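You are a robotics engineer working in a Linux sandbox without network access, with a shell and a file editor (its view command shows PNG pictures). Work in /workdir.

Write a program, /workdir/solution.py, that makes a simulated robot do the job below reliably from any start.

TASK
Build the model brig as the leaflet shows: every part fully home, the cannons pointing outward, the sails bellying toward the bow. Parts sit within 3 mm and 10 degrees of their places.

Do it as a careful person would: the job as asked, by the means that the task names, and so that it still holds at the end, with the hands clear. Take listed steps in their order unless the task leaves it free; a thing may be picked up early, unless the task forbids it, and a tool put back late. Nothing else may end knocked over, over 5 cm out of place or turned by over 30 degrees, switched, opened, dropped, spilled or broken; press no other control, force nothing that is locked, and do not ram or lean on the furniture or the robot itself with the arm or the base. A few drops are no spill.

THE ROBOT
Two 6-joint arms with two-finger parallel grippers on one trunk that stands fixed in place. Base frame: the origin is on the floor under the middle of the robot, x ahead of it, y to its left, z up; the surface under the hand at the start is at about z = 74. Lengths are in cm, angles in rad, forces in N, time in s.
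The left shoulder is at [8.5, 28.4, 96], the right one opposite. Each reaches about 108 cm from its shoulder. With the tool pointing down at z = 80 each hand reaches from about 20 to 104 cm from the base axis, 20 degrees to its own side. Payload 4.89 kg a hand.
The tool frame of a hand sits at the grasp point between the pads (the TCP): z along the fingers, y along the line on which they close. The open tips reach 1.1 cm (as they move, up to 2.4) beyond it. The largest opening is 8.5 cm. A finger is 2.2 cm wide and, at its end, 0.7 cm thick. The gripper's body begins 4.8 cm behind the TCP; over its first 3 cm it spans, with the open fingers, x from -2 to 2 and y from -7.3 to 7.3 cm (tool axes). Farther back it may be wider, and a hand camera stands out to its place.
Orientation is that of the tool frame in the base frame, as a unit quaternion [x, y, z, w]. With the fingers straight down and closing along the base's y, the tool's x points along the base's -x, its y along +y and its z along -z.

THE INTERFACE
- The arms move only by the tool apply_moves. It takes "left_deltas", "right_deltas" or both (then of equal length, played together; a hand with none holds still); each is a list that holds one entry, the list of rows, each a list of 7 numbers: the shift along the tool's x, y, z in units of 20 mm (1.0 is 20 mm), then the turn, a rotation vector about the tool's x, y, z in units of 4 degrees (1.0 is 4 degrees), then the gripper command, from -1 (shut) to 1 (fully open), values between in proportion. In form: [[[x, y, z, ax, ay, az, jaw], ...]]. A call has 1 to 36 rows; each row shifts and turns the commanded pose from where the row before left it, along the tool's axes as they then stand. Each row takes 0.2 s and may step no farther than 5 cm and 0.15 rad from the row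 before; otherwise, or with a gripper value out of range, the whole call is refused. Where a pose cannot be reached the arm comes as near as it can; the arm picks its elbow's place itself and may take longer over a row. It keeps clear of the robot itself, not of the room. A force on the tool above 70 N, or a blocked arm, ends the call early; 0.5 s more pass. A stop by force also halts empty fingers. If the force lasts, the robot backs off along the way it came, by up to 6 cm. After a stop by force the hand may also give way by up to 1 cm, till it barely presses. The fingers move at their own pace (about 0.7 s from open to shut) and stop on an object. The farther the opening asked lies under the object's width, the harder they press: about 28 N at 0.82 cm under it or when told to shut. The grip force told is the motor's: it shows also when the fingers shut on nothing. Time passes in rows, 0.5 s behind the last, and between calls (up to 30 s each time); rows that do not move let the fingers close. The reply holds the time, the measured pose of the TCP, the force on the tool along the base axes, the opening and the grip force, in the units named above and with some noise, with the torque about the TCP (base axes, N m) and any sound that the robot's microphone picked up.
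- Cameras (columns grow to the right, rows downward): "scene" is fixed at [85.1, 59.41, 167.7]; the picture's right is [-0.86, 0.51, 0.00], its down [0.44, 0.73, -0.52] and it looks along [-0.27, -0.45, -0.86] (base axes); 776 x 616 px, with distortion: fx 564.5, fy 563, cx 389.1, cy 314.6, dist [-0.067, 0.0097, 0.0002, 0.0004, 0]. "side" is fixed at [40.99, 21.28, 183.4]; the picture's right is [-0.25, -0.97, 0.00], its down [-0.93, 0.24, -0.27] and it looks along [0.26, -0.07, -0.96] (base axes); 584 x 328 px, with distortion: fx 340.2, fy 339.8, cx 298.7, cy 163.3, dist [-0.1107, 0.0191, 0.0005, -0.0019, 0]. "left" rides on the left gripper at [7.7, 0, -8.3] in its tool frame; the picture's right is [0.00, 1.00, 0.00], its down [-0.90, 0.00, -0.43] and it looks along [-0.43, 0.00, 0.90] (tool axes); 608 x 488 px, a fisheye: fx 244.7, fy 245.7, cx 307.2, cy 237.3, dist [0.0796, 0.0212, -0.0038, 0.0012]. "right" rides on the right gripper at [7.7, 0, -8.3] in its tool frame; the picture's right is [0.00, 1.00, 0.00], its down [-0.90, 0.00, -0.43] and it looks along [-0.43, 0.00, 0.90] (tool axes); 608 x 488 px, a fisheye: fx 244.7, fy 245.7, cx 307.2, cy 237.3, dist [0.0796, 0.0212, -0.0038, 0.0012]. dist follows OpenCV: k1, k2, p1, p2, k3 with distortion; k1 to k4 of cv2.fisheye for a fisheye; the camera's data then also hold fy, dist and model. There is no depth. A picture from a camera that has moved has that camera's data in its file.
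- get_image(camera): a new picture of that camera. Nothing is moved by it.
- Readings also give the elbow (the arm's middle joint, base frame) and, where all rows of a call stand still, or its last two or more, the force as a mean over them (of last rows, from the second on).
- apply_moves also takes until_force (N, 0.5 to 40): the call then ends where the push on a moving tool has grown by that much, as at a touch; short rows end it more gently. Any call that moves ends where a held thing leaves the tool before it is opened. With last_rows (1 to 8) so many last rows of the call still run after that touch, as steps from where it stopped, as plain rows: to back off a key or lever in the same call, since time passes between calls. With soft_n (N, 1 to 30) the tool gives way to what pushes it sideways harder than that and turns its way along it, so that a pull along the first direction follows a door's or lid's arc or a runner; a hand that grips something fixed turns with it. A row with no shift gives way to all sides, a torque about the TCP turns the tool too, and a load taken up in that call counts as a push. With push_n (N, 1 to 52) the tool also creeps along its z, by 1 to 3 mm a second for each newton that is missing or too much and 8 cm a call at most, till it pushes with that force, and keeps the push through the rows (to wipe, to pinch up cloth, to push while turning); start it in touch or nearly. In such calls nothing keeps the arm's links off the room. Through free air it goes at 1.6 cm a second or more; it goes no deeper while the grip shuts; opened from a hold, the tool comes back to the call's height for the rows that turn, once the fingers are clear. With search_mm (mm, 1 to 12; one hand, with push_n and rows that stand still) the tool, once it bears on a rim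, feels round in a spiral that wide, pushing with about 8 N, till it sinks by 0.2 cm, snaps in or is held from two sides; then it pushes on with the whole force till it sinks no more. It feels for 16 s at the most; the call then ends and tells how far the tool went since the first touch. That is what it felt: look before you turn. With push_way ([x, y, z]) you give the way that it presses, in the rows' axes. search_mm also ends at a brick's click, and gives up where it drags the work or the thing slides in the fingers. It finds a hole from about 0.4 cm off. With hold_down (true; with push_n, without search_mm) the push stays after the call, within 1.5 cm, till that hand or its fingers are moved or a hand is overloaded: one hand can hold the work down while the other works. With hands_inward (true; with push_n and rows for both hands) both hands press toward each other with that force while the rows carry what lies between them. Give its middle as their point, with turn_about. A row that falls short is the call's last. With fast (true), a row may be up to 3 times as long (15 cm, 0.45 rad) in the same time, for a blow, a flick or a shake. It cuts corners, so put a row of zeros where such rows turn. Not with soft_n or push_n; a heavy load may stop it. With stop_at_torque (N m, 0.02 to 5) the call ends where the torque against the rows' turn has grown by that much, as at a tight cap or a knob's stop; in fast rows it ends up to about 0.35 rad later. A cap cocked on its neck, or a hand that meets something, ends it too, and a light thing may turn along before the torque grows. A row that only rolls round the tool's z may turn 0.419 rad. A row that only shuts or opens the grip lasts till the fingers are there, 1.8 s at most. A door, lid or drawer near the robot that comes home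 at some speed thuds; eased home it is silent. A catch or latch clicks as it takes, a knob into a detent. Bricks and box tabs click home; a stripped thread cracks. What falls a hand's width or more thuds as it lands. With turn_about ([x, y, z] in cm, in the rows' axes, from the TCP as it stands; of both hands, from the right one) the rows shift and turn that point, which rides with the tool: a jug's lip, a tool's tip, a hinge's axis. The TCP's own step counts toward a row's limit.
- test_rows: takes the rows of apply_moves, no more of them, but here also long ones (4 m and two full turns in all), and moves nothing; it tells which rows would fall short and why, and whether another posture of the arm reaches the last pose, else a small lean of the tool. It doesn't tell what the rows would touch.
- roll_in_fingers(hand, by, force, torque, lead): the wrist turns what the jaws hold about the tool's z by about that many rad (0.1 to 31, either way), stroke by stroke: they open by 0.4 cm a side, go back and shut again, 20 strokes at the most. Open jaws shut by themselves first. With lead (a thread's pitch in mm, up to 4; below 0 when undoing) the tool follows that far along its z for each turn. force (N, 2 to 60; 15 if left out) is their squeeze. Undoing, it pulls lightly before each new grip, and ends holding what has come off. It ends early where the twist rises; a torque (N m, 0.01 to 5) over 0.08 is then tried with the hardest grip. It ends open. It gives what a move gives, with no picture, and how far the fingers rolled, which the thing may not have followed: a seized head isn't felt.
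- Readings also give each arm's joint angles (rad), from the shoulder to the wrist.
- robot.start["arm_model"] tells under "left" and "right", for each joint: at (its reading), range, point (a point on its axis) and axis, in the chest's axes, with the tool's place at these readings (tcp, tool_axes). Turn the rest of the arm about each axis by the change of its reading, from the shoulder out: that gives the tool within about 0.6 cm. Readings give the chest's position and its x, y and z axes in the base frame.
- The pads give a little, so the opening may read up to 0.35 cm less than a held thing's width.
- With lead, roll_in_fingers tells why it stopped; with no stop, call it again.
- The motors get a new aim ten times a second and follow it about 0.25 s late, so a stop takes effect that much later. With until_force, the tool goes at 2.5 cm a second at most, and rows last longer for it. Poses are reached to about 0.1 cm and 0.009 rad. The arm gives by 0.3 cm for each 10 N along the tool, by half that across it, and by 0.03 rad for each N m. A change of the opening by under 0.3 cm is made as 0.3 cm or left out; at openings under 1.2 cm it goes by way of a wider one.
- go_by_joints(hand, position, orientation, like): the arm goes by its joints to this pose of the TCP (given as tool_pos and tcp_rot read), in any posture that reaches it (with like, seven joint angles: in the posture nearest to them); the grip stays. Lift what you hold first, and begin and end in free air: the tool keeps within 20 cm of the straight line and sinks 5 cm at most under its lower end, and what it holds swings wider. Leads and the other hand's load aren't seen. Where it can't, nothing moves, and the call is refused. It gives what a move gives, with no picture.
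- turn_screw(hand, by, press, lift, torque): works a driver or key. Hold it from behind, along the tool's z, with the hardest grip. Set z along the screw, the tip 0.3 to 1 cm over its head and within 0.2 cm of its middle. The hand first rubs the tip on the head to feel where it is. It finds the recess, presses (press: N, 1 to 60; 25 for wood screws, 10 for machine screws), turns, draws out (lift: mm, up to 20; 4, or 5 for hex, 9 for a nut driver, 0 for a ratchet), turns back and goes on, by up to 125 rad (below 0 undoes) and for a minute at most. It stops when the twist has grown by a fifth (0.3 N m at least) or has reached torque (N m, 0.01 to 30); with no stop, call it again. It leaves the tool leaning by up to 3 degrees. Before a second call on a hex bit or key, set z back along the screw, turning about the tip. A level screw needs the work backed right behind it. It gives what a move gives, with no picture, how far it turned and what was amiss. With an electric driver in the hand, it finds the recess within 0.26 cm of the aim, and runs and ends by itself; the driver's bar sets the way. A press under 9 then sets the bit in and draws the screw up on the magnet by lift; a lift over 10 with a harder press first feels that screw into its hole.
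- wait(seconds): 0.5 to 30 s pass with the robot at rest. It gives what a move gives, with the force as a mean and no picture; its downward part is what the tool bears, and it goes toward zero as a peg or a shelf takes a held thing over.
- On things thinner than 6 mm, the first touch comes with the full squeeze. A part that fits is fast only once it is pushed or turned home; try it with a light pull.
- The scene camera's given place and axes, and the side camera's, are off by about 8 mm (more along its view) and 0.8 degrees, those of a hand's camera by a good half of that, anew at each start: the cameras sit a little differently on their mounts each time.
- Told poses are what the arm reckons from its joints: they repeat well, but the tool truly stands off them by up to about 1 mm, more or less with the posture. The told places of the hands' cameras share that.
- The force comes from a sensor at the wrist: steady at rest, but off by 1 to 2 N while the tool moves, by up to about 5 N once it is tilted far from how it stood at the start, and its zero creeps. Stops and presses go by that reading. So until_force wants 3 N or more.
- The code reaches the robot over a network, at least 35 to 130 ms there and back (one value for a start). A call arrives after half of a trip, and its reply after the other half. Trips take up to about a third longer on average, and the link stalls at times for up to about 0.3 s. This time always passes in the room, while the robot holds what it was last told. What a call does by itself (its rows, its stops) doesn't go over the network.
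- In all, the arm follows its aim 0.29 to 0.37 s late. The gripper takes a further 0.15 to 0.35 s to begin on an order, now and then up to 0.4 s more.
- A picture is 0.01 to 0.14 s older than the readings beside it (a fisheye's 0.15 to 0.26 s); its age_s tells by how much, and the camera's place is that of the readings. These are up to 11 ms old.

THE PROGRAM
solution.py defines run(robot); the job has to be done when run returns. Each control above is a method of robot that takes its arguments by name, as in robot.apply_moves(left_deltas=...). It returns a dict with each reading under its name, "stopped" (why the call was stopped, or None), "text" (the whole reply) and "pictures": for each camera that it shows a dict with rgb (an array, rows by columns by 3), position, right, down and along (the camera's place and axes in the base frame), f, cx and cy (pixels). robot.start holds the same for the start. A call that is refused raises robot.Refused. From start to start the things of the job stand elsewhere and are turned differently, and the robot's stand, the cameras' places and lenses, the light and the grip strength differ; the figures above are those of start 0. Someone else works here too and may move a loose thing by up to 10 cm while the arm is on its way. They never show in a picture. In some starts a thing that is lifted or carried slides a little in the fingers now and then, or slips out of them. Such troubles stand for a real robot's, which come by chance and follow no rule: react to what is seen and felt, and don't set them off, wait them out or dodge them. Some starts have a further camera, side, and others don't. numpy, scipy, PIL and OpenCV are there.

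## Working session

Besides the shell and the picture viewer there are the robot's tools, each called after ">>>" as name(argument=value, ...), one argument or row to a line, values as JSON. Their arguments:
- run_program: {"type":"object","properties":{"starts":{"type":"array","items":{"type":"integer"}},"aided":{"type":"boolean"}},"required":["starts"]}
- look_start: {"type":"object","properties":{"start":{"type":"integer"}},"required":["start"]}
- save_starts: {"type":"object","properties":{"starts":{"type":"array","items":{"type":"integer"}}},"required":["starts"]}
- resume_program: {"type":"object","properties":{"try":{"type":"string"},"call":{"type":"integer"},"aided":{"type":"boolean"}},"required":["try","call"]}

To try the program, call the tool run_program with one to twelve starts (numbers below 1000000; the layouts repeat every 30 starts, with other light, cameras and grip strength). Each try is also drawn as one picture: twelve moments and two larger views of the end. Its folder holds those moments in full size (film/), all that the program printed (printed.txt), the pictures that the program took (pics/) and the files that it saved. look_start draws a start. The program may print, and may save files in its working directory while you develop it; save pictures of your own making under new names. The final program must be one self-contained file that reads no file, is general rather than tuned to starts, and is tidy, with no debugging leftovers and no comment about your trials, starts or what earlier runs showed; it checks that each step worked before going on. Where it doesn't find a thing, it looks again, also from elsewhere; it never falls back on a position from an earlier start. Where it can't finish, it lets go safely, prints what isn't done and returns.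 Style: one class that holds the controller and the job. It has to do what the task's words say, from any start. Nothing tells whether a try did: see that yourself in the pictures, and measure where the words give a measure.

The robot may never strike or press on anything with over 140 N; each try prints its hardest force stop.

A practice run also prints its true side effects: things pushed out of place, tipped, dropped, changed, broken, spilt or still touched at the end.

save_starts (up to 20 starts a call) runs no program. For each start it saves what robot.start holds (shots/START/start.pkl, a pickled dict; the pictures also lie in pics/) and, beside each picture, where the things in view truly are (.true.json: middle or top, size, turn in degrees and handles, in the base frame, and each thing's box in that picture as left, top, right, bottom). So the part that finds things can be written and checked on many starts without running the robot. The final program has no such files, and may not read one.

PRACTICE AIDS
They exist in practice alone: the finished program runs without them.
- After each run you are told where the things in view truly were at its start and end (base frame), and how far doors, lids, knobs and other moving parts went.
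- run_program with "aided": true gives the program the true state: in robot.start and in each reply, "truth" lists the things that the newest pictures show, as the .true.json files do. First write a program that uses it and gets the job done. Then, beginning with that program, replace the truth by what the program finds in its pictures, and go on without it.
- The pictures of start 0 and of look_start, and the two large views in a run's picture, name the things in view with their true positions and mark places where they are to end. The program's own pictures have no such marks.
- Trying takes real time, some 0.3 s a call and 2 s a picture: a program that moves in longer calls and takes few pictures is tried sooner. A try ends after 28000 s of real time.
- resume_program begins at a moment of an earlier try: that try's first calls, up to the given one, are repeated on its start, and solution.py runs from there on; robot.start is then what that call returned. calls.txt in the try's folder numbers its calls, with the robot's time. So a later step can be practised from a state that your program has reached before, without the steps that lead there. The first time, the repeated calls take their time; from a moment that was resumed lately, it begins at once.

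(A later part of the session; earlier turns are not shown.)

```bash
cd /workdir && cat src/h_parts.py src/i_stray.py
```

```text
# -------------------------------------------------------------------------- finding parts

# A cell of a chart has for its backdrop 0 (not known) or the number of a paint; some paints come mixed with others.
BACKDROPS = {name: 0 if name == 'print' else i + 1 for i, name in enumerate(PAINTS)}
MIXED_WITH = {'table': {'mat': 1, 'shadow': 0.04}, 'tan': {'shadow': 0.02}, 'black': {'brass': 0.2}}
SHADES, CELL = 40, 0.2


@functools.cache
def evidence_table():
    """For each backdrop and colour, the log odds of each paint against that backdrop."""
    levels = np.float32((np.arange(SHADES) + 0.5) ** 2 * 280 / SHADES ** 2)
    colours, likely = tones(np.array(list(itertools.product(levels, repeat=3)))), {}
    for name, (spread, *shades) in PAINTS.items():
        spreads = np.array([0.15 + spread, spread, spread])
        apart = norm((colours[:, None] - tones(np.array(shades))) / spreads)
        likely[name] = ((1 + apart ** 2 / 6) ** -4.5).mean(1, keepdims=True) / spreads.prod()
    paints = np.hstack(list(likely.values()))
    stray, table = 0.1 * paints.mean(1, keepdims=True) + 0.01, [np.zeros_like(paints)]
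    for name in PAINTS:
        backdrop = likely[name] + sum(weight * likely[other] for other, weight in MIXED_WITH.get(name, {}).items())
        table.append(np.log((paints + 0.1 * backdrop + 0.5 * stray) / (backdrop + stray)))
    return np.float32(np.vstack(table))


def evidence_rows(backdrops, colours):
    shades = np.minimum(np.sqrt(colours / 280) * SHADES, SHADES - 1).astype(np.int32)
    return backdrops * SHADES ** 3 + shades @ (SHADES ** 2, SHADES, 1)


def clarity(shape, place, views, others):
    """How clearly a shape's edges show at a place, and its paints rather than the bench or the deck."""
    total, area = 0.0, 0.5
    at, ways = carry(place, shape.skin_at), shape.skin_way @ place[:3, :3].T
    for view in views:
        areas = shape.skin_area * np.maximum((unit(view.pose[:3, 3] - at) * ways).sum(1), 0)
        areas *= sees(view, at + 0.08 * ways, others + [(shape, place)])
        areas *= shape.skin_paint != list(PAINTS).index('cloth')
        colours = colours_at(view, at[None])[0]
        odds = [evidence_table()[evidence_rows(BACKDROPS[name], colours), shape.skin_paint]
                for name in ('table', 'tan')]
        total, area = total + areas @ np.minimum(*odds), area + areas.sum()
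    return total / area + 5 * (fit_edges(shape, place, views, springs([0.08] * 3, (1, 1, 2)), others)[1] - 0.25)


def make_chart(view, ground, others):
    """A picture laid on the mat's level; each cell holds its row of the evidence table and its backdrop's height."""
    eye = view.pose[:3, 3]
    low, high = np.maximum(ground.low - 16, eye[:2] - 42), np.minimum(ground.high + 16, eye[:2] + 42)
    grid = level_grid((low + high) / 2, np.maximum(high - low, 2), CELL, MAT_TOP)
    colours, seen = rectified(view, grid)
    seen = cv2.erode(np.uint8(seen), np.ones((3, 3)), borderValue=0)
    chart = Record(eye=np.float32(eye), grid=np.float32(grid), tops=np.float32(np.where(seen, 0, np.inf)),
                   rows=np.int32(evidence_rows(ground.shows(grid), colours)))
    for shape, place in others:
        cover(chart, shape, place)
    return chart


def cells_behind(chart, points):
    """The columns and the rows of the cells before which these points appear."""
    stretch = np.float32((chart.eye[2] - MAT_TOP) / CELL) / np.maximum(chart.eye[2] - points[..., 2], 1)
    below = (chart.eye - chart.grid[0, 0]) / np.float32(CELL) + np.float32(0.5)
    return [((points[..., i] - chart.eye[i]) * stretch + below[i]).astype(np.int32) for i in (0, 1)]


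def read_chart(chart, points):
    """The rows of the evidence table for what the chart shows at these points; 0 where they are hidden."""
    cells = np.ravel_multi_index(cells_behind(chart, points)[::-1], chart.rows.shape, mode='clip')
    return chart.rows.take(cells) * (points[..., 2] > chart.tops.take(cells))


def cover(chart, shape, place):
    """Draws a known thing into a chart, as the backdrop of what lies before it."""
    back = inverse(place)
    for hull, (corners, paint) in zip(shape.hulls, shape.pieces):
        contour = cv2.convexHull(np.stack(cells_behind(chart, carry(place, corners)), 1))
        mask = cv2.fillConvexPoly(np.zeros_like(chart.rows, np.uint8), contour, BACKDROPS[paint] + 1)
        cv2.polylines(mask, [contour], True, 1, 2)
        cells, planes = np.flatnonzero(mask), np.unique(hull.equations.round(4), axis=0)
        eye = planes @ np.r_[carry(back, chart.eye), 1]
        if len(cells) and eye.max() > 0:
            planes, eye = np.float32(planes[eye > 0] @ back), np.float32(eye[eye > 0, None])
            foot = np.minimum(planes[:, :3] @ chart.grid.reshape(-1, 3)[cells].T + planes[:, 3:], 0)
            tops = MAT_TOP + (chart.eye[2] - MAT_TOP) * (foot / (foot - eye)).min(0)
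            tops = np.maximum(tops, carry(place, corners)[:, 2].min() + 0.01)
            cells, tops = cells[tops > chart.tops.take(cells)], tops[tops > chart.tops.take(cells)]
            chart.tops.put(cells, tops)
            chart.rows.put(cells, chart.rows.take(cells) % SHADES ** 3 + np.int32(mask.take(cells) - 1) * SHADES ** 3)


def trust(charts, points, most):
    """How much each chart counts for each point: the nearest few that see it count."""
    weights = np.array([(read_chart(c, points) > 0) * (25 / np.maximum(norm(points - c.eye), 18)) ** 3 for c in charts])
    weights[weights < np.sort(weights, 0)[-min(most, len(charts))]] = 0
    return weights / (weights.sum(0) + 0.1)


def rate(rest, places, charts, trusts, count=300):
    """The evidence, in cm², that the charts give for a part resting so at each of these poses."""
    shape, places = rest.shape, np.float32(places)
    pick = slice(None, None, max(1, len(shape.skin_at) // count))
    points = carry(places, np.float32(shape.skin_at[pick]))
    total = np.zeros(len(places))
    for chart, weights in zip(charts, np.broadcast_to(trusts, (len(charts), len(places)))):
        i = np.flatnonzero(weights)
        if len(i):
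            eyes = ((chart.eye - places[i, :3, 3])[:, None] @ places[i, :3, :3])[:, 0]
            areas = shown_areas(shape, unit(eyes - np.float32(rest.centre)), pick)
            evidence = evidence_table()[read_chart(chart, points[i]), shape.skin_paint[pick]]
            total[i] += weights[i] * (areas * evidence).sum(1) * pick.step
    return total


def rests_of(kind):
    """The ways in which a part stays put: on its stand, or on a face of its outline."""
    if kind.rests is None:
        shape = kind.shape
        centre = np.average([hull.points.mean(0) for hull in shape.hulls], 0, [hull.volume for hull in shape.hulls])
        planes = ConvexHull(shape.corners).equations
        heights = -(planes[:, :3] @ centre + planes[:, 3])
        kind.rests, downs = [], []
        for i in np.argsort(heights):
            down = planes[i, :3]
            steady = heights[i] < heights[planes[:, :3] @ down > 0.99].min() + 1e-3
            inside = (planes[:, :3] @ (centre + (heights[i] - 1e-3) * down) + planes[:, 3]).max() < 0
            if steady and inside and heights[i] < 2 * heights.min() and not any(down @ other > 0.95 for other in downs):
                downs += [variant[:3, :3] @ down for variant in kind.variants]
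                kind.rests.append(Record(kind=kind, shape=shape, centre=centre, stand=None,
                                         place=pose(heights[i] * Z) @ swing(down, -Z) @ pose(-centre)))
        if kind.stand:
            both = shape.pieces + [(carry(kind.stand.place, c), paint) for c, paint in kind.stand.shape.pieces]
            kind.rests.append(Record(kind=kind, shape=make_shape(both, 0.3), centre=centre, stand=kind.stand,
                                     place=pose(-centre * (1, 1, 0)) @ inverse(kind.stand.place)))
        for rest in kind.rests:
            rest.wide = norm(carry(rest.place, rest.shape.corners)[:, :2]).max()
    return kind.rests


def dropped(rest, places, ground):
    """These poses, raised or sunk till the shape touches the ground."""
    points, places = carry(places, rest.stand.place[None, :3, 3] if rest.stand else rest.shape.cloud), places.copy()
    places[:, 2, 3] -= (points[..., 2] - ground.height(points)).min(1)
    return places


def guesses(rest, charts, ground):
    """Rough poses at which a part might rest so: the best for each neighbourhood and heading."""
    feet = level_grid((ground.low + ground.high) / 2, ground.high - ground.low, 0.6, 0).reshape(-1, 3)
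    feet[:, 2] = ground.height(feet)
    centres = np.float32(feet + carry(rest.place, rest.centre))
    trusts, odds = trust(charts, centres, 4), evidence_table()[:, np.unique(rest.shape.skin_paint)].max(1)
    likely = np.flatnonzero((trusts * [np.minimum(odds[read_chart(c, centres)], 2) for c in charts]).sum(0) > 0.9)
    full = 360 / len(rest.kind.variants) if abs(rest.place[2, 2]) > 0.9 else 360
    yaws = np.linspace(0, full, int(full * rest.wide / 50) + 4)[1:]
    turns, scores = np.array([spin(Z, yaw) @ rest.place for yaw in yaws]), np.zeros((len(feet), len(yaws)))
    for first in range(0, len(likely), 100):
        batch = likely[first:first + 100]
        places = np.repeat(turns[None], len(batch), 0)
        places[..., :3, 3] += feet[batch, None]
        scores[batch] = rate(rest, places.reshape(-1, 4, 4), charts, trusts[:, batch].repeat(len(yaws), 1),
                             90).reshape(len(batch), -1)
    kept, feet, scores = [], feet[likely], scores[likely]
    while len(kept) < 60 and scores.max(initial=0) > 2:
        i, j = np.unravel_index(scores.argmax(), scores.shape)
        kept.append(Record(rest=rest, place=pose(feet[i]) @ turns[j], score=scores[i, j], at=feet[i]))
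        alike = abs((yaws - yaws[j] + full / 2) % full - full / 2) < min(50, full / 3)
        scores[np.outer(norm(feet - feet[i]) < 1.5, alike)] = 0
    return kept


def shaken_about(place, rest, size, count, turning, noise):
    """A pose, and others that are shifted and turned about the outer axes by about so many cm."""
    shifts, turns = noise.normal(size=(2, count, 3)) * size * (np.arange(count) > 0)[:, None]
    about, places = carry(place, rest.centre), np.repeat(place[None], count, 0)
    turns = Rotation.from_rotvec(turns * turning / rest.wide).as_matrix()
    places[:, :3, :3] = turns @ place[:3, :3]
    places[:, :3, 3] = about + shifts + turns @ (place[:3, 3] - about)
    return places


def polish(guess, charts, trusts, ground):
    """Shakes a guess about, keeping what the charts like best and what lies lowest."""
    rest, noise = guess.rest, np.random.default_rng(0)
    guess.on_edge = np.ptp(ground.height(carry(guess.place, 1.2 * rest.shape.corners))) > 0 and not rest.stand
    for size in (0.4, 0.3, 0.2, 0.12) + (0.3, 0.2, 0.12) * bool(guess.on_edge):
        places = shaken_about(guess.place, rest, size, 50, (guess.on_edge, guess.on_edge, 1.3), noise)
        places = dropped(rest, places, ground)
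        scores = rate(rest, places, charts, trusts)
        best = (scores - 4 * (places[:, 2, :3] @ rest.centre + places[:, 2, 3])).argmax()
        guess.place, guess.score = places[best], scores[best]


def views_on(shape, place, views, others):
    """The nearest few views that show most of a shape."""
    points = carry(place, shape.cloud[::20])
    views = sorted(views, key=lambda view: norm(view.pose[:3, 3] - place[:3, 3]))
    return list(itertools.islice((view for view in views if sees(view, points, others).mean() > 0.5), 4))


def fit_part(thing, views, others):
    """Fits a loose part's edges to pictures. Gives its pose and the share of them that they bear out."""
    stiffness = springs((0.5, 0.5, 0.02), (0.1, 0.1, 8)) if thing.upright else springs((0.3, 0.3, 0.06), (3, 3, 6))
    return fit_edges(thing.rest.shape, thing.place, views, stiffness, others)


def make_part(guess, views, ground, others):
    """A guess fitted by its edges, and set level if it stands nearly so."""
    rest, place = guess.rest, guess.place
    if guess.on_edge:
        place = fit_edges(rest.shape, place, views, springs([0.3] * 3, [8] * 3), others, reaches=(6, 4, 3, 2))[0]
    upright = place[2, 2] > 0.993 and not rest.stand
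    if upright:
        place = nudged(place, turn=turn_of(swing(place[:3, 2], Z)), about=carry(place, rest.centre))
        levels = ground.height(carry(place, rest.shape.corners))
        place[2, 3] = levels[abs(levels - place[2, 3]).argmin()]
    thing = Record(kind=rest.kind, shape=rest.kind.shape, place=place, loose=True, upright=upright, rest=rest,
                   sure=not guess.on_edge and bool(upright or rest.stand), views=views)
    thing.place, thing.share = fit_part(thing, views, others)
    return thing


def foremost(rivals, each, share):
    """The guesses that come within this share of the best score, at most so many for each rest."""
    ranked = sorted(rivals, key=lambda guess: -guess.score)
    return ranked[:1] + [guess for i, guess in enumerate(ranked) if i and guess.score > share * ranked[0].score
                         and sum(other.rest is guess.rest for other in ranked[:i]) < each]


def lie_alike(one, other):
    """Whether two finds are of one kind and lie much the same way."""
    turn = min(angle_between(one.place @ variant, other.place) for variant in one.kind.variants)
    return one.kind is other.kind and turn < 20 and norm(one.place[:3, 3] - other.place[:3, 3]) < 2.5


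def best_of(rivals, views, charts, ground, others):
    """The part that best explains the spot on which these guesses compete."""
    trusts = trust(charts, np.float32([carry(rivals[0].place, rivals[0].rest.centre)]), 6)
    for guess in rivals:
        polish(guess, charts, trusts, ground)
    rivals = foremost(rivals, 2, 0.65)[:8]
    views = views_on(rivals[0].rest.shape, rivals[0].place, views, others)
    things = [make_part(guess, views, ground, others) for guess in rivals]
    for thing in things:
        thing.score = rate(thing.rest, thing.place[None], charts, trusts)[0]
        thing.merit = thing.score * (0.1 + thing.share)
    best = max(things, key=lambda thing: thing.merit)
    best.sure &= best.share > 0.38 and all(lie_alike(t, best) or 1.25 * t.merit < best.merit for t in things)
    return best


def find_parts(wanted, views, ground, others):
    """Looks on some ground for parts of the wanted kinds, the clearest first; `others` are known to be there."""
    charts, found = [make_chart(view, ground, others) for view in views], []

    def lacking(kind):
        return sum(other is kind for other in wanted) > sum(thing.kind is kind for thing in found)

    for on_stand in (True, False):
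        kinds = filter(lacking, {kind.name: kind for kind in wanted}.values())
        pool = [guess for kind in kinds for rest in rests_of(kind) if bool(rest.stand) == on_stand
                for guess in guesses(rest, charts, ground)]
        for _ in range(2 * len(wanted) + 8):
            pool = sorted((g for g in pool if g.score > 2 and lacking(g.rest.kind)), key=lambda g: -g.score)
            if not pool:
                break
            lead = pool[0]
            near = [norm(g.at - lead.at) < 2.5 for g in pool]
            rivals = foremost(itertools.compress(pool, near), 4, 0.55)[:16]
            best = best_of(rivals, views, charts, ground, others + [(t.rest.shape, t.place) for t in found])
            pool = [g for g, gone in zip(pool, near) if not gone]
            if best.share > (0.35 if on_stand else 0.25) and best.score > (15 if on_stand else 3):
                found.append(best)
                for chart in charts:
                    cover(chart, best.rest.shape, best.place)
                for g in pool:
                    if norm(g.at - lead.at) < best.shape.radius + g.rest.shape.radius + 2:
                        trusts = trust(charts, np.float32([carry(g.place, g.rest.centre)]), 4)
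                        g.score = rate(g.rest, g.place[None], charts, trusts, 90)[0]
    return found


def distinct(kind, places, scores, most):
    """The best of these poses, leaving out those that lie much like a better one."""
    probes = kind.shape.middle + 0.7 * kind.shape.radius * np.eye(3)
    marks = np.array([carry(places @ variant, probes) for variant in kind.variants])
    kept, left = [], np.argsort(-scores)[:30 * most]
    while len(left) and len(kept) < most:
        kept.append(left[0])
        left = left[norm(marks[:, left] - marks[0, left[0]]).max(2).min(0) > 0.35 * kind.shape.radius]
    return places[kept]


def footing(shape, places, ground, others):
    """For poses near each other: 1 where the shape just touches something, down to 0.4 where it floats or sinks in."""
    points = carry(places, shape.cloud[::len(shape.cloud) // 60])
    depth = ground.height(points) - points[..., 2]
    for other, place in others:
        if norm(points[0] - carry(place, other.middle)).min() < other.radius + 2:
            outside = distance(other, carry(inverse(place), points.reshape(-1, 3)))
            depth = np.maximum(depth, -outside.reshape(depth.shape))
    return np.interp(abs(depth.max(1) - 0.05), (0.35, 1.2), (1, 0.4))


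def scattered(shape, charts, ground, others, count, noise):
    """Poses at random, with the shape's skin on spots over the bench and the things that show its colours."""
    floor = level_grid((ground.low + ground.high) / 2, ground.high - ground.low, 0.5, TABLE_TOP).reshape(-1, 3)
    spots = np.vstack([floor] + [carry(place, other.cloud) for other, place in others])
    spots = spots[((spots[:, :2] > ground.low) & (spots[:, :2] < ground.high)).all(1)].repeat(4, 0)
    spots = np.float32(spots + noise.uniform((-0.4, -0.4, 0.2), (0.4, 0.4, 2.5 + shape.radius / 2), spots.shape))
    odds = evidence_table()[:, np.unique(shape.skin_paint)].max(1)
    weights = np.mean([np.minimum(odds[read_chart(chart, spots)], 2) for chart in charts], 0, float).clip(0.01) ** 4
    places = np.repeat(np.eye(4)[None], count, 0)
    places[:, :3, :3] = Rotation.from_quat(noise.normal(size=(count, 4))).as_matrix()
    places[:, :3, 3] = (noise.choice(spots, count, p=weights / weights.sum())
                        - carry(places, noise.choice(shape.skin_at, (count, 1)))[:, 0])
    return places


def stray_candidates(kind, views, ground, others):
    """The likeliest lies of a part, bred from random ones and fitted by their edges."""
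    charts, noise = [make_chart(view, ground, others) for view in views], np.random.default_rng(0)
    rest, shape = rests_of(kind)[0], kind.shape

    def merit(places):
        return rate(rest, places, charts, 1 / len(charts), 150) * footing(shape, places, ground, others)

    places = scattered(shape, charts, ground, others, 20000, noise)
    scores = np.hstack([rate(rest, batch, charts, 1, 90) for batch in np.split(places, 10)])
    for most, size in zip(np.geomspace(300, 30, 12, dtype=int), np.geomspace(0.4 + shape.radius / 8, 0.12, 12)):
        places = distinct(kind, places, scores, most)
        broods = np.array([shaken_about(place, rest, size, 30, 1, noise) for place in places])
        scores = np.array([merit(brood) for brood in broods])
        places, scores = broods[range(len(broods)), scores.argmax(1)], scores.max(1)

    def fitted(place):
        place, share = fit_edges(shape, place, views, springs([0.5] * 3, [10] * 3), others,
                                 reaches=(8, 6, 4, 3, 2, 1.5))
        score = merit(place[None])[0]
        return Record(kind=kind, shape=shape, place=place, loose=True, upright=False, rest=rest, sure=False,
                      views=views, share=share, score=score, merit=score * (0.1 + share))

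    things = [fitted(place) for place in [*distinct(kind, places, scores, 10), *kind.last_seen]]
    for _ in range(2):
        best = max(things, key=lambda thing: thing.merit)
        things += [fitted(best.place @ pose(part * size))
                   for size in np.diag(np.ptp(shape.corners, axis=0)) for part in (-0.15, -0.075, 0.075, 0.15)]
    return things


def is_aloft(thing):
    """Whether a loose part has come to lie as high as the deck."""
    return not thing.rest.stand and thing.place[2, 3] > DECK_TOP - 1


def find_stray(kind, views, ground, others):
    """Looks for a part that may lie anyhow: on the deck, or propped up by something. None if none shows."""
    things = stray_candidates(kind, views, ground, others)
    best = max(things, key=lambda thing: thing.merit)
    return best if best.share > 0.37 and best.score > 2 else None
```

```bash
cd /workdir && cat src/m_job.py src/n_survey.py
```

```text
# -------------------------------------------------------------------------------- the job

def fixture(shape, place):
    return Record(kind=None, shape=shape, place=place, loose=False)


class BrigBuilder:
    """Drives both arms and builds the brig."""

    def __init__(self, robot):
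        self.robot, self.reading = robot, robot.start
        self.kinds = make_kinds()
        self.steps = make_seats(self.kinds)
        self.seats = list(itertools.chain(*self.steps))
        self.jaw = dict.fromkeys(HANDS, FULL_OPENING)
        self.mount = dict.fromkeys(HANDS, np.eye(4))
        self.load = dict.fromkeys(HANDS)
        self.hull = fixture(make_shape(hull_pieces(), 0.5), None)
        self.mat = None
        self.things = []
        self.cloud = None

    # ---- the robot

    def tool(self, hand):
        tool = pose(self.reading[hand + '_tool_pos'])
        tool[:3, :3] = Rotation.from_quat(self.reading[hand + '_tcp_rot']).as_matrix()
        return tool

    def width(self, hand):
        return self.reading[hand + '_grip_width']

    def follow(self, hand, poses, **options):
        """Takes the tool through these poses, one to a row. Tells whether it got through unstopped."""
        jaw = float(np.clip(2 * self.jaw[hand] / FULL_OPENING - 1, -1, 1))
        steps = [inverse(a) @ b for a, b in zip([self.tool(hand)] + poses, poses)]
        rows = [[*map(float, step[:3, 3] / 2), *map(float, np.degrees(turn_of(step)) / 4), jaw] for step in steps]
        for first in range(0, len(rows), 36):
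            self.reading = self.robot.apply_moves(**{hand + '_deltas': [rows[first:first + 36]]}, **options)
            if self.reading['stopped']:
                return False
        return True

    def move(self, hand, goal, stride=2.0, **options):
        return self.follow(hand, between(self.tool(hand), goal, stride) + [goal], **options)

    def set_jaw(self, hand, opening):
        self.jaw[hand] = min(opening, FULL_OPENING)
        self.follow(hand, [self.tool(hand)])

    def view_of(self, hand, picture):
        screens = [(hand_solid(self.width(hand)).screen, self.tool(hand))]
        other = HANDS[hand == 'left']
        return make_view(picture, self.mount[hand], screens + [(hand_solid(self.width(other)), self.tool(other))])

    def snap(self, hand):
        return self.view_of(hand, self.robot.get_image(camera=hand)['pictures'][hand])

    # ---- what is in the way

    def add(self, thing):
        self.things.append(thing)
        self.cloud = None

    def remove(self, thing):
        self.things = [other for other in self.things if other is not thing]
        self.cloud = None
        if thing.loose:
            thing.kind.last_seen = [thing.place]

    def relocate(self, thing, place):
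        thing.place, self.cloud = place, None

    def solids(self, *skip):
        return [(thing.shape, thing.place) for thing in self.things if not any(thing is s for s in skip)]

    def floor(self, points):
        """The height of the mat or the table under these points."""
        if self.mat is None:
            return np.full(points.shape[:-1], MAT_TOP)
        return np.where(over_mat(self.mat, points, 0.25), MAT_TOP, TABLE_TOP)

    def obstacles(self, skip=()):
        """Points all over the known things."""
        key = tuple(map(id, skip))
        self.cloud = self.cloud or {}
        if key not in self.cloud:
            clouds = [carry(place, shape.cloud) for shape, place in self.solids(*skip)]
            self.cloud[key] = np.vstack(clouds + [np.zeros((1, 3))]).astype(np.float32)
        return self.cloud[key]

    def room(self, hand, tool, opening, load=None, skip=()):
        """How far arm, hand and load would keep from everything, up to 3 cm; below 0 if out of reach."""
        posture = arm_posture(hand, tool)
        if posture is None:
            return -1.0
        room, cloud = 3.0, self.obstacles(skip)
        bodies = [(hand_solid(opening), tool)] + ([(load.shape, tool @ load.grip)] if load else [])
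        for solid, place in bodies:
            corners = carry(place, solid.corners)
            room = min(room, (corners[:, 2] - self.floor(corners)).min())
            near = cloud[cloud[:, 2] > corners[:, 2].min() - room]
            near = carry(inverse(place).astype(np.float32), near)
            near = near[((near > solid.corners.min(0) - room) & (near < solid.corners.max(0) + room)).all(1)]
            if len(near):
                room = min(room, distance(solid, near).min())
        lowest = posture.joints[:, 2].min()
        near = cloud[cloud[:, 2] > lowest - 10][::3]
        for a, b in zip(posture.joints, posture.joints[1:]):
            along = np.clip((near - a) @ (b - a) / norm(b - a) ** 2, 0, 1)
            room = min(room, norm(near - a - along[:, None] * (b - a)).min(initial=99) - 7)
        return min(room, lowest - MAT_TOP - 8)

    # ---- getting about

    def raised(self, hand, tool, height):
        """This pose at that height, drawn in toward the arm's foot as far as its reach demands."""
        inward = unit(np.array([6, 42 if hand == 'left' else -42, 0]) - tool[:3, 3] * (1, 1, 0))
        poses = (nudged(tool, max(height - tool[2, 3], 0) * Z + pull * inward) for pull in range(0, 30, 2))
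        return next((p for p in poses if arm_posture(hand, p)), tool)

    def route(self, hand, goal):
        """A clear way to the goal, as low as it may be; None if there is none."""
        start, load = self.tool(hand), self.load[hand]
        opening = self.width(hand) if load else max(self.width(hand), self.jaw[hand])
        ends = [(end[:3, 3], self.room(hand, end, opening, load)) for end in (start, goal)]

        def reachable(poses):
            postures = [arm_posture(hand, p) for p in poses]
            return all(postures) and all(abs(a.roll - b.roll) < 1 for a, b in zip(postures, postures[1:]))

        @functools.cache
        def leg(i, j):
            a, b = stops[i], stops[j]
            if np.allclose(a, b):
                return [], []
            for winding in (0, -1, 1):
                poses = between(a, b, 2.0, winding)
                if reachable([a] * bool(arm_posture(hand, a)) + poses):
                    checks = [[p, None] for first in range(4) for p in poses[first::4]]
                    return between(a, b, 3.5 if load else 4.5, winding) + [b], checks
            return None

        def clear(checks, margin):
            for check in checks:
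                if check[1] is None:
                    check[1] = self.room(hand, check[0], opening, load)
                if check[1] < min(margin, *[room - 0.1 + margin / 8 * norm(check[0][:3, 3] - at) for at, room in ends]):
                    return False
            return True

        stops, ways = [start, goal], [(0, 1)]
        for z in np.arange(min(start[2, 3], goal[2, 3]) + 3, 126, 4):
            n = len(stops)
            front = pose((45, (start[1, 3] + goal[1, 3]) / 2, z)) @ DOWN
            stops += [self.raised(hand, start, z), self.raised(hand, goal, z), front]
            ways.insert(n // 3 + 1, (0, n, n + 1, 1))
            ways += [(0, n, n + 2, n + 1, 1)] * int(z > 100)
        for margin, way in itertools.product((1.8, 0.9, 0.3), ways):
            legs = [leg(i, j) for i, j in zip(way, way[1:])]
            if all(legs) and all(clear(checks, margin) for _, checks in legs):
                return [p for poses, _ in legs for p in poses] + [goal]
        return None

    def step_out(self, hand):
        """Eases a hand that has no room above it toward the open. Tells whether it did."""
        def room(way):
            return [self.room(hand, nudged(self.tool(hand), far * way), self.width(hand), self.load[hand])
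                    for far in (1, 2.5, 5, 10, 15)]

        if min(room(Z)) > 1:
            return False
        way = max(ROUND[ROUND[:, 2] > 0], key=lambda way: sum(room(way)) + 5 * min(room(way)))
        return self.move(hand, nudged(self.tool(hand), 5 * way), 0.5, until_force=8)

    def go(self, hand, goal):
        """Follows a clear way to a pose. Tells whether there was one and nothing stopped the hand."""
        poses = self.route(hand, goal) or (self.step_out(hand) and self.route(hand, goal))
        return bool(poses) and self.follow(hand, poses)

    def park(self, hand):
        """Takes a hand to its own side, out of the other's way."""
        side = 1 if hand == 'left' else -1
        goal = pose((38, 62 * side, 106)) @ spin(Z, 40 * side) @ DOWN
        return norm(self.tool(hand)[:3, 3] - goal[:3, 3]) < 3 or self.go(hand, goal)

    def travel(self, hand, goal, opening=None):
        """Goes to a pose by a clear way, once the other hand is aside. Tells whether it arrived."""
        if opening is not None:
            self.jaw[hand] = min(opening, FULL_OPENING)
        if not self.park(HANDS[hand == 'left']) or not self.go(hand, goal):
            return False
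        return norm(self.tool(hand)[:3, 3] - goal[:3, 3]) < 1.5 and angle_between(self.tool(hand), goal) < 3

    def look(self, hand, target, away, yaw, tilt=0, past=()):
        """A picture of the target, from the clear pose nearest to the one asked for that sees past these solids."""
        poses = []
        for turn, lean, more in itertools.product((0, 25, -25, 50, -50), (0, 12, 24, 36, -12, -24), (0, 4, 8, 14)):
            tool = aiming(target, away + more, yaw + turn, tilt + lean)
            hidden = any(hides(solid, carry(inverse(place), target[None]), carry(inverse(place) @ tool, CAMERA), 0.2)[0]
                         for solid, place in past)
            poses.append((abs(turn) / 25 + abs(lean) / 12 + more / 4 + 10 * hidden, tool))
        for _, tool in sorted(poses, key=lambda entry: entry[0]):
            if self.room(hand, tool, self.jaw[hand]) > 2.5 and self.travel(hand, tool):
                return self.snap(hand)
        return None

    # ---- finding things

    def find_ship(self, ahead):
        """Finds the hull, and from its deck how each hand's camera sits. Gives the pictures taken."""
        self.mount = dict.fromkeys(HANDS, np.eye(4))
        views = [self.look('right', np.array([ahead, y, DECK_TOP]), 35, 0) for y in (-8, 18)]
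        place, match = find_hull(list(filter(None, views)))
        self.note('hull', match, place)
        if match < 0.55:
            return []
        self.hull.place, views, places = place, [], []
        with self.keeping_high():
            for hand in HANDS[::-1]:
                own = []
                for x, *stance in ((0, 27, 0, 0), (4, 21, -80, 0), (-8, 22, -30, 25), (-4, 21, 80, 0), (6, 22, 30, 25)):
                    own += filter(None, [self.look(hand, carry(place, x * X), *stance)])
                if len(own) < 3:
                    return []
                fitted, self.mount[hand], share = calibrate(own, find_hull(own, place)[0])
                self.note('calibrated', share)
                if share < 0.5:
                    return []
                views, places = views + own, places + [fitted]
        apart = inverse(places[0]) @ places[1]
        self.hull.place = places[0] @ pose(apart[:3, 3] / 2, turn_of(apart) / 2)
        self.add(self.hull)
        return views

    @contextlib.contextmanager
    def keeping_high(self, kind=None):
        """Keeps the hands above whatever may stand about the hull unseen, and above a part of this kind on its deck."""
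        height = np.clip(kind.shape.corners[:, 2].max() if kind else 0, 5, None)
        guard = fixture(make_shape([(box(100, 40, -8, 5, 0, -5), 'mat'), (box(40, 10, 4, height + 0.1), 'mat')], 2),
                        self.hull.place)
        for hand in HANDS:
            if self.tool(hand)[2, 3] < DECK_TOP + height + 5:
                self.go(hand, self.raised(hand, self.tool(hand), DECK_TOP + height + 6))
        self.add(guard)
        try:
            yield
        finally:
            self.remove(guard)

    def sweep(self, spread=1.0, yaw=0, kind=None):
        """Pictures from all over the mat, or spread wider."""
        spots = {'left': [(-8, 0), (-8, 19), (-8, 38), (10, 38), (10, 19)],
                 'right': [(10, 0), (10, -19), (10, -38), (-8, -38), (-8, -19)]}
        with self.keeping_high(kind):
            views = [self.look(hand, carry(self.mat, np.array([x, y, 0]) * spread), 26, yaw)
                     for hand in HANDS for x, y in spots[hand]]
        return list(filter(None, views))

    def survey(self):
        """Finds the hull, the mat, the leaflet and the parts. Tells whether the hull was found."""
        views = self.find_ship(62) or self.find_ship(74) or self.find_ship(50)
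        if views:
            self.mat = find_mat(views, self.hull.place)
            views += self.sweep()
            self.mat = find_mat(views, self.hull.place)
            place, match = find_leaflet(views, self.mat)
            if match > 0.6:
                self.add(fixture(make_shape(leaflet_pieces(), 1.2), place))
            self.discover(views, bench_ground(self.mat, self.mat[:3, 3], MAT_HALF + 13))
        return bool(views)

    def loose(self, kind=None):
        return [thing for thing in self.things if thing.loose and (kind is None or thing.kind is kind)]

    def missing(self):
        """The kinds of the parts that are neither in their seats nor known to lie anywhere."""
        kinds = []
        for seats in self.steps:
            count = sum(seat.part is None for seat in seats) - len(self.loose(seats[0].kind))
            kinds += [seats[0].kind] * count
        return kinds

    def lacks(self, kind):
        return any(other is kind for other in self.missing())

    def discover(self, views, ground, kind=None):
        """Looks on some ground for the missing parts; one of this kind may also lie anyhow. Gives those found."""
        found = find_parts(self.missing(), views, ground, self.solids()) if views and self.missing() else []
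        rival = min((thing for thing in found if thing.kind is kind), key=lambda thing: thing.share, default=None)
        if len(views) > 1 and self.lacks(kind) and not (rival and rival.sure and rival.share > 0.5):
            plain = [(thing.rest.shape, thing.place) for thing in found if thing is not rival]
            stray = find_stray(kind, views, ground, self.solids() + plain)
            self.note('stray', *[t and f'{t.score:.0f}/{t.share:.2f}' for t in (stray, rival)])
            if stray and not (rival and stray.merit < (1.5 if lie_alike(stray, rival) else 1.25) * rival.merit):
                found = [thing for thing in found if thing is not rival] + [stray]
        for thing in found:
            self.add(thing)
            stand = thing.rest.stand
            if stand and not any(shape is stand.shape and norm(place[:2, 3] - thing.place[:2, 3]) < 1.5
                                 for shape, place in self.solids()):
                self.add(fixture(stand.shape, thing.place @ stand.place))
        return found

    def forget_gone(self, views):
        """Forgets the loose parts whose places these pictures show to be bare. Gives those parts."""
        gone = []
        for thing in self.loose():
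            centre = carry(thing.place, thing.rest.centre)
            near = [view for view in views if norm(view.pose[:3, 3] - centre) < 35 and sees(view, centre[None])[0]]
            if near:
                charts = [make_chart(view, bench_ground(self.mat, centre, 0), self.solids(thing)) for view in near]
                if rate(thing.rest, thing.place[None], charts, trust(charts, np.float32([centre]), 4))[0] < -1.5:
                    self.remove(thing)
                    gone.append(thing)
        return gone

    def pictures(self, point, stances, past=()):
        """Pictures about a point from these stances (offset, distance, yaw, tilt), by the nearer hand if it can."""
        for hand in sorted(HANDS, key=lambda hand: norm(self.tool(hand)[:3, 3] - point)):
            views = list(filter(None, [self.look(hand, point + offset, *stance, past) for offset, *stance in stances]))
            if len(views) > 1:
                break
        return views

    def look_round(self, point, away, tilt, past=()):
        """Pictures of a spot from three sides."""
        return self.pictures(point, [(0, away, yaw, tilt) for yaw in (-55, 0, 55)], past)

    def examine(self, thing):
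        """Looks closely at a part whose lie is in doubt, and finds it anew."""
        centre = carry(thing.place, thing.rest.centre)
        views = self.look_round(centre, 12 + 1.5 * thing.shape.radius, 33, self.solids(thing))
        self.remove(thing)
        found = self.discover(views, bench_ground(self.mat, centre, 7), thing.kind)
        for other in found:
            other.sure = True
        if not any(other.kind is thing.kind for other in found):
            self.rescan(centre, thing.kind)

    def rescan(self, point, kind):
        """Looks afresh at everything about a spot, where a part of this kind may have got to."""
        point = np.array([*point[:2], MAT_TOP])
        stances = [((-4, -4, 0), 26, 25, 15), ((9, -8, 0), 26, 60, 0),
                   ((9, 8, 0), 26, -60, 0), ((-4, 4, 0), 26, -25, 15)]
        with self.keeping_high(kind):
            views = self.pictures(point, stances)
        self.forget_gone(views)
        self.discover(views, bench_ground(self.mat, point, 17), kind)

    def search(self, kind):
        """Looks for a part of this kind all over the bench, ever wider, and closely along the ship."""
        for spread, yaw in ((1.0, 0), (1.3, 45), (0.8, -45)):
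            if self.lacks(kind):
                views = self.sweep(spread, yaw, kind)
                self.forget_gone(views)
                for thing in self.loose():
                    if spread > 1 and not thing.sure:
                        self.remove(thing)
                self.discover(views, bench_ground(self.mat, self.mat[:3, 3], MAT_HALF + 20))
            for x in (-9, 9, 28, -28):
                if self.lacks(kind):
                    self.rescan(carry(self.hull.place, spread * x * X), kind)

    def shift_ship(self, change):
        for thing in [self.hull] + [seat.part for seat in self.seats if seat.part]:
            self.relocate(thing, change @ thing.place)

    def sight_deck(self, view, at, others, reaches=(6, 3, 2, 1.5)):
        """Corrects the ship's pose by the pockets' rims about a point. Tells whether they were there."""
        stiffness, moved = springs((0.2, 0.2, 0.01), (0.02, 0.02, 0.5)), np.zeros(6)
        for reach in reaches:
            hull = nudged(self.hull.place, moved[:3], moved[3:], at)
            rims, gain, miss, clear = measure_rims(view, hull, reach, others)
            weights = 1 / (1 + (norm(rims - at) / 7) ** 2)
            moved += solve_robustly(np.c_[gain, np.cross(rims - at, gain)], miss, clear * weights, stiffness, moved,
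                                    0.3 * reach)
        share = (weights * clear * (abs(miss) < 1)).sum() / (weights.sum() + 3)
        self.note('rims', len(rims), share, moved)
        if share > 0.25:
            self.shift_ship(nudged(np.eye(4), moved[:3], moved[3:], at))
        return share > 0.25

    def refind_ship(self, hand):
        """Finds the hull anew when it is not where it was."""
        middle = self.hull.place[:3, 3]
        views = list(filter(None, [self.look(hand, middle, 32, yaw, 10) for yaw in (-40, 40)]))
        place, match = find_hull(views, self.hull.place)
        if match > 0.4:
            self.shift_ship(place @ inverse(self.hull.place))
            for view in views:
                self.sight_deck(view, place[:3, 3], self.solids(self.hull), (8, 6, 4, 3, 2.5))
```

```bash
cd /workdir && cat src/p_plan.py dev_tail.py sl.sh
```

```text
    # ---- choosing a grip

    def seat_place(self, seat):
        return self.hull.place @ seat.offset

    def opening_at(self, hand, tool, width, thing, extras, margin):
        """The first of these extra openings with which the fingers get to the tool's pose and away; else None."""
        if min(self.room(hand, nudged(tool, up * Z), width, skip=[thing]) for up in (0, 2.5)) < margin:
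            return None
        for extra in extras:
            if width + extra <= FULL_OPENING and all(
                    self.room(hand, tool @ pose(-back * Z), width + extra, skip=[thing]) > need
                    for back, need in ((0, 0.14), (1.2, 0.2), (3, 0.3), (6, 0.6))):
                return width + extra
        return None

    def plan(self, thing, start, goals, rise=2.0, ceiling=POOR_GRIP):
        """The best hand and grip to take a part from start to one of the goals, with `rise` of room above it."""
        kind, options = thing.kind, []
        grips = grips_of(kind)
        picks = start @ grips.tools

        def awkward(tools):
            tilt = np.degrees(np.arccos(np.clip(-tools[:, 2, 2], -1, 1)))
            corners = carry(tools, grips.tips)
            low = (corners[..., 2] - self.floor(corners)).min(1)
            return np.where((tilt < 68) & (low > 0.12), (tilt / 40) ** 1.5 + 0.1 * (low < 0.25), np.inf)

        holding = grips.costs + 1.5 * (grips.tools[:, :3, 0] @ kind.eye_side < -0.1) + 0.5 * awkward(picks)
        for g, goal in enumerate(goals):
            costs = holding + awkward(goal @ grips.tools)
            options += [(costs[i], g, i) for i in np.flatnonzero(costs < ceiling)]

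        @functools.cache
        def strain(hand, g, i):
            tool, up = (picks[i], kind.depth + 1) if g is None else (goals[g] @ grips.tools[i], rise)
            postures = [arm_posture(hand, p) for p in (tool, nudged(tool, up * Z), tool @ pose(-6 * Z))]
            if not all(postures) or max(abs(p.roll) for p in postures) > 2.85:
                return np.inf
            spare = min(p.spare for p in postures)
            failures = sum(g is None and by == hand and angle_between(tool, other) < 25 for by, other in kind.failed)
            return np.inf if spare < 1.2 else 1 / spare + 0.02 * abs(postures[0].roll) + 0.6 * failures

        @functools.cache
        def opening(hand, g, i):
            tool, extras = (picks[i], (1.6, 0.8)) if g is None else (goals[g] @ grips.tools[i], (0.9, 0.5))
            return self.opening_at(hand, tool, grips.widths[i], thing, extras, 0.12 if ceiling <= GOOD_GRIP else 0.05)

        best = None
        for cost, g, i in sorted(options):
            if best and cost >= best.cost - 0.12:
                break
            for hand in HANDS:
                limit = (best.cost if best else ceiling) - cost - strain(hand, None, i)
                if (limit > 0 and grip_fits(kind, i) and strain(hand, g, i) < limit
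                        and opening(hand, None, i) and opening(hand, g, i)):
                    best = Record(cost=cost + strain(hand, None, i) + strain(hand, g, i), thing=thing, hand=hand,
                                  tool=grips.tools[i], width=grips.widths[i], index=g, goal=goals[g], seat=None,
                                  opening=opening(hand, None, i), release=opening(hand, g, i))
        return best

    def plan_seating(self, thing, start, seats, ceiling):
        """The best plan that takes a part from start straight into one of these seats."""
        choices = [(seat, variant) for seat in seats for variant in thing.kind.variants]
        plan = self.plan(thing, start, [self.seat_place(seat) @ variant for seat, variant in choices],
                         thing.kind.depth + 2, ceiling)
        if plan:
            plan.seat, plan.variant = choices[plan.index]
        return plan

    def free_places(self, thing):
        """Poses in which a part could be laid on the barest spot of the mat that both hands reach."""
        spots = carry(self.mat, level_grid((0, 0), 2 * MAT_HALF - 9, 1.5, 0).reshape(-1, 3))
        apart = KDTree(self.obstacles([thing])[:, :2]).query(spots[:, :2])[0]
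        spot = spots[(np.minimum(apart, thing.shape.radius + 7) - 0.06 * norm(spots - (55, 0, MAT_TOP))).argmax()]
        return [pose(spot) @ spin(Z, yaw) @ rest.place
                for rest in rests_of(thing.kind) if not rest.stand for yaw in range(0, 360, 45)]

    def plan_relay(self, thing, seats):
        """The first move for a part that no good grip takes straight to a seat: mostly, to lay it otherwise."""
        places = self.free_places(thing)
        for ceiling in (GOOD_GRIP, POOR_GRIP):
            ready = [place for place in places if self.plan_seating(thing, place, seats, ceiling - 0.3)]
            plan = self.plan_seating(thing, thing.place, seats, ceiling) or self.plan(thing, thing.place, ready)
            if plan:
                return plan
        while places:
            plan = self.plan(thing, thing.place, places)
            if not plan or self.plan(thing, places.pop(plan.index), ready):
                return plan
        return None

    def plan_clearing(self, thing):
        """A plan that takes a loose neighbour out of a part's way."""
        for other in sorted(self.loose(), key=lambda other: norm(other.place[:3, 3] - thing.place[:3, 3])):
            if other is not thing and not other.rest.stand and norm(other.place[:3, 3] - thing.place[:3, 3]) < 10:
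                plan = self.plan(other, other.place, self.free_places(other))
                if plan:
                    return plan
        return None

    def plan_stroke(self, thing, start, shift):
        """A hand and its first pose for a stroke of the shut fingers along the bench that meets this part alone."""
        for lean, toward, yaw in itertools.product((0, 25, 45), range(0, 360, 45), range(-135, 181, 45)):
            tool = spin(Z, toward) @ spin(Y, lean) @ spin(Z, yaw - toward) @ DOWN
            tool[:3, 3] = *start[:2], self.floor(start) + 0.3 + 0.02 * lean
            tool = tool @ pose(-tip_of(0) * Z)
            checks = [(tool @ pose(-back * Z), []) for back in (0, 1.5, 3, 6)]
            checks += [(nudged(tool, third / 3 * shift), [thing]) for third in (1, 2, 3)]
            for hand in HANDS * (lean > 0 or toward == 0):
                if all(self.room(hand, p, 0, skip=skip) > 0.15 for p, skip in checks):
                    return Record(hand=hand, tool=tool, shift=shift)
        return None

    def plan_push(self, thing):
        """A stroke that pushes a part toward the open; None if there is none."""
        cloud, centre = carry(thing.place, thing.shape.cloud), carry(thing.place, thing.rest.centre)
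        others, level = KDTree(self.obstacles([thing])[:, :2]), self.floor(centre)

        def apart(shift):
            return others.query((cloud + shift)[:, :2], distance_upper_bound=8)[0].min(initial=8)

        shifts = [carry(spin(Z, heading), far * X) for far in (5, 2.5) for heading in range(0, 360, 15)]
        shifts = [shift for shift in shifts if min(apart(0.3 * shift), apart(shift)) >= min(apart(0), 2)
                  and self.floor(centre + shift) <= level and over_mat(self.mat, centre + shift, (-2, 15))]
        for shift in sorted(shifts, key=lambda shift: -apart(shift)):
            way = unit(shift)
            line = cloud[abs((cloud - centre) @ np.cross(Z, way)) < 1.4]
            plan = self.plan_stroke(thing, centre + (((line - centre) @ way).min() - 1.6) * way, shift + way)
            if plan:
                return plan
        return None

    def next_move(self, seats):
        """The best plan toward filling one of these seats, with what lies on the ship first; None if there is none."""
        parts = self.loose(seats[0].kind)
        plans = list(filter(None, [self.plan_relay(part, seats) for part in parts if is_aloft(part)]))
        # The hand can bring a fallen sail to the aft mast only, so the fore mast is rigged first.
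        seats = seats[:1] if seats[0].kind.stand else seats
        plans = plans or list(filter(None, [self.plan_seating(part, part.place, seats, GOOD_GRIP) for part in parts]))
        if plans:
            return min(plans, key=lambda plan: plan.cost)
        detours = itertools.chain((self.plan_relay(part, seats) for part in parts), map(self.plan_clearing, parts))
        return next(filter(None, detours), None)


import pickle, time, builtins, traceback
np.set_printoptions(precision=2, suppress=True, linewidth=200)
_log = open('log.txt', 'w')
def log(*a): builtins.print(*[round(float(x), 3) if isinstance(x, (float, np.floating)) else x for x in a], file=_log, flush=True)
NAMES={'ship cannon':'cannon','ship boat':'boat','ship helm':'helm','thick mast':'mast'}
def truth_place(x):
    n=NAMES.get(x['name'],x['name']); c=x['centre']; z=x['foot_top_z'][0]; p=pose((c[0],c[1],z))@spin(Z,x['yaw'])
    if n=='cannon': p=p@spin(Z,180)@pose((0,-0.75,0))
    if n=='pennant': p=p@pose((-1.3,0,0))
    if 'sail' in n:
        p=p@pose((-0.8,0,0)); p[2,3]=x['foot_top_z'][1]-1.72
    return n,p
def brief(p): return f'{p[:3,3]} {np.degrees(turn_of(p)).round(1)}'

class Spy:
    def __init__(s, robot): s.r=robot; s.start=robot.start; s.Refused=robot.Refused; s.n=0; s.shots=[]; s.cases=[]; s.truth={}; s.last=robot.start; s.keep(robot.start); s.t=0
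    def keep(s, r):
        for x in r.get('truth') or []: s.truth[x['name'],tuple(x['centre'])]=x
    def apply_moves(s, **k):
        r=s.r.apply_moves(**k); s.n+=1; h='left' if 'left_deltas' in k else 'right'; s.last=r
        o={a:b for a,b in k.items() if 'deltas' not in a and a!='push_way'}
        log(f"  [{s.n}] t={r['clock']:.0f}",h[0],len(k[h+'_deltas'][0]),o or '',np.array(r[h+'_tool_pos']),'F',r[h+'_contact_force'],'w',r[h+'_grip_width'],(r['stopped'] or '')[:150])
        for k2 in r:
            if 'sound' in k2 or 'heard' in k2: log('SOUND',k2,r[k2])
        return r
    def get_image(s, camera):
        r=s.r.get_image(camera=camera); s.n+=1; s.keep(r)
        p=dict(r['pictures'][camera]); p['cam']=camera; p['last']={k:v for k,v in s.last.items() if k not in('pictures','arm_model','truth')}; p['truth']=r.get('truth'); p['n']=s.n
        p['rgb']=cv2.imencode('.png',p['rgb'],[cv2.IMWRITE_PNG_COMPRESSION,1])[1]
        s.shots.append(p); log(f'  [{s.n}] picture',len(s.shots)-1,camera)
        return r

def show(x): return brief(x) if isinstance(x,np.ndarray) and x.shape==(4,4) else x
def about(t): return f'{t.kind.name} {brief(t.place)} up {t.place[2,2]:.2f} sc {t.score:.0f} sh {t.share:.2f} {"sure" if t.sure else "UNSURE"}'
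class Dev(BrigBuilder):
    def note(self,*a):
        if a[0] is not None: log(*map(show,a))
    def snap(self,hand):
        v=super().snap(hand); v.n=len(self.robot.shots)-1; s=self.robot.shots[-1]
        s['world']=[(t.kind.name if t.kind else 'hull' if t is self.hull else None,t.place.copy(),t.loose) for t in self.things]
        s['load']=self.load[hand] and (self.load[hand].kind.name,self.load[hand].grip.copy())
        return v
    def refit_load(self,hand,view):
        a=self.load[hand].grip; super().refit_load(hand,view); b=self.load[hand].grip
        log('refit_load',0,'shift',b[:3,3]-a[:3,3],'turn',np.degrees(turn_of(b@inverse(a))))
    def discover(self,views,ground,kind=None):
        m=[k.name for k in self.missing()]
        self.robot.cases.append(dict(views=[v.n for v in views],low=ground.low,high=ground.high,kind=kind and kind.name,missing=m,mat=self.mat,world=[(t.kind.name if t.kind else t.shape.pieces,t.place) for t in self.things]))
        f=super().discover(views,ground,kind); log('DISCOVER',len(views),'views, case',len(self.robot.cases)-1,'views, missing',m if len(m)<9 else len(m),'cpu',time.process_time())
        for t in f: log('   found',about(t))
        return f
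    def forget_gone(self,views):
        g=super().forget_gone(views)
        if g: log('GONE',[about(t) for t in g])
        return g
    def carry_out(self,p):
        x=p.thing; log('=====',x.kind.name,'SEAT' if p.seat else 'RELAY',brief(x.place),p.hand,'cost',p.cost,'w',p.width,p.opening,p.release,'tool',brief(p.tool),'cpu',time.process_time())
        self.seating=bool(p.seat); ok=super().carry_out(p)
        if not ok: log('FAILED',x.kind.name)
        return ok
    def go(self,hand,goal):
        x=self.load[hand]
        if 'DROP' in globals() and x and self.seating and x.kind.name not in self.dropped:
            self.dropped.add(x.kind.name); poses=self.route(hand,goal)
            if poses and self.rng.random()<DROP:
                n=max(2,int(len(poses)*self.rng.uniform(*WHEN))); self.follow(hand,poses[:n])
                log('DROPPING',x.kind.name,'rel hull',(self.tool(hand)@x.grip-self.hull.place)[:3,3]); self.set_jaw(hand,x.width+2.5); self.set_jaw(hand,0); return False
        return super().go(hand,goal)
    def push_home(self,hand,place,search):
        x,up=self.load[hand],place[:3,2]; mode='plain'
        if 'SPOIL' in globals() and x.kind.name not in self.spoilt:
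            self.spoilt.add(x.kind.name); mode=self.rng.choice(['plain','search','leave'],p=SPOIL if x.kind.depth<1 else (0.5,0.5,0))
            if mode!='plain':
                a=self.rng.normal()*0.5+self.rng.choice([0,np.pi]); t=self.tool(hand); r=self.rng.uniform(0.12,0.25)+0.15*(mode=='leave')
                d=r*(np.cos(a)*unit(np.cross(t[:3,1],up))+np.sin(a)*t[:3,1]*(mode=='search' or self.rng.random()<0.4)); log('SPOIL',mode,d); self.settle_at(hand,nudged(t,d),up)
        if mode!='leave': return super().push_home(hand,place,search)
        self.move(hand,nudged(self.tool(hand),-1.4*up),0.12,until_force=6); self.press(hand,-up,10); self.press(hand,-up,2); return True
    def push_free(self,thing):
        log('PUSH_FREE',about(thing)); ok=super().push_free(thing); log('PUSHED_FREE',ok,brief(thing.place)); return ok
    def step_out(self,hand):
        ok=super().step_out(hand); log('STEP_OUT',ok); return ok
    def route(self,hand,goal):
        r=super().route(hand,goal)
        if not r: log('NO ROUTE',hand,brief(goal))
        return r
for _n in ('examine','rescan','sweep','refind_ship','set_down','inspect'):
    def _f(self,*a,_n=_n,**k): log(_n.upper()); return getattr(BrigBuilder,_n)(self,*a,**k)
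    setattr(Dev,_n,_f)
def run(robot):
    spy=Spy(robot); d=Dev(spy)
    if 'SKIP' in globals():
        d.inspect=lambda:0; fill=d.fill
        d.fill=lambda seats: seats[0].kind.name in SKIP or fill(seats[:1] if 'ONE' in globals() else seats)
    d.dropped=set(); d.spoilt=set(); d.rng=np.random.default_rng(int(1000*sum(robot.start['left_tool_pos']))+int(robot.start['pictures']['left']['rgb'].sum()))
    if 'DROP' in globals():
        fill0=d.fill; d.inspect=lambda:0
        def fill1(seats):
            ok=fill0(seats)
            if not ok: log('STEP FAILED',seats[0].kind.name)
            return ok or not seats[0].kind.stand and not seats[0].under
        d.fill=fill1
    if 'CLOSE' in globals():
        ins=d.inspect
        def ins1():
            ok=ins(); log('CLOSE')
            for s in d.seats[:7]+d.seats[-2:]:
                if s.part: d.shows(s.part,[],s.part.clarity/3)
            return ok
        d.inspect=ins1
    try: d.build()
    except Exception: log(traceback.format_exc()); raise
    finally:
        for i in range(0,len(spy.shots),60): pickle.dump(spy.shots[i:i+60],open(f'shots{i//60:02d}.pkl','wb'))
        pickle.dump(dict(shots=[],cases=spy.cases,mount=d.mount,hull=d.hull.place,mat=d.mat,truth=list(spy.truth.values())),open('shots.pkl','wb')); log('cpu',time.process_time())
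cd /workdir; python3 sumlog.py $(ls runs | grep "^$1") | sed 's/EXAMINE stray [^F]*F:/EX:/g; s/EXAMINE F:/EX:/g; s/ sc [0-9]*//g; s/ UNSURE/?/g; s/ sure//g; s/ up 1.00//g; s/stopped in row [0-9]* ([a-z]* hand): //; s/; the commanded pose i//' | grep -v '^ hull 0.[89][0-9]* calibrated 0.[89][0-9]* calibrated 0.[89][0-9]* SWEEP\( EX:[^E]*\)*$' | grep -v '^t[0-9]* [a-z ]* S . c[0-9.]* w[0-9.]*: A0.[3-9][0-9] L0.[3-9][0-9] [RS][0-9/.]* t[0-9.]* s\(-0.[012]\|0.0\)[0-9] L0.[3-9][0-9] p15:\(-0.[012]\|0.0\)[0-9] H[0-9.]*\( P-\?0.0[0-9]\)\?\( EX:[^E]*\)*$' | cut -c1-${2:-330}
```

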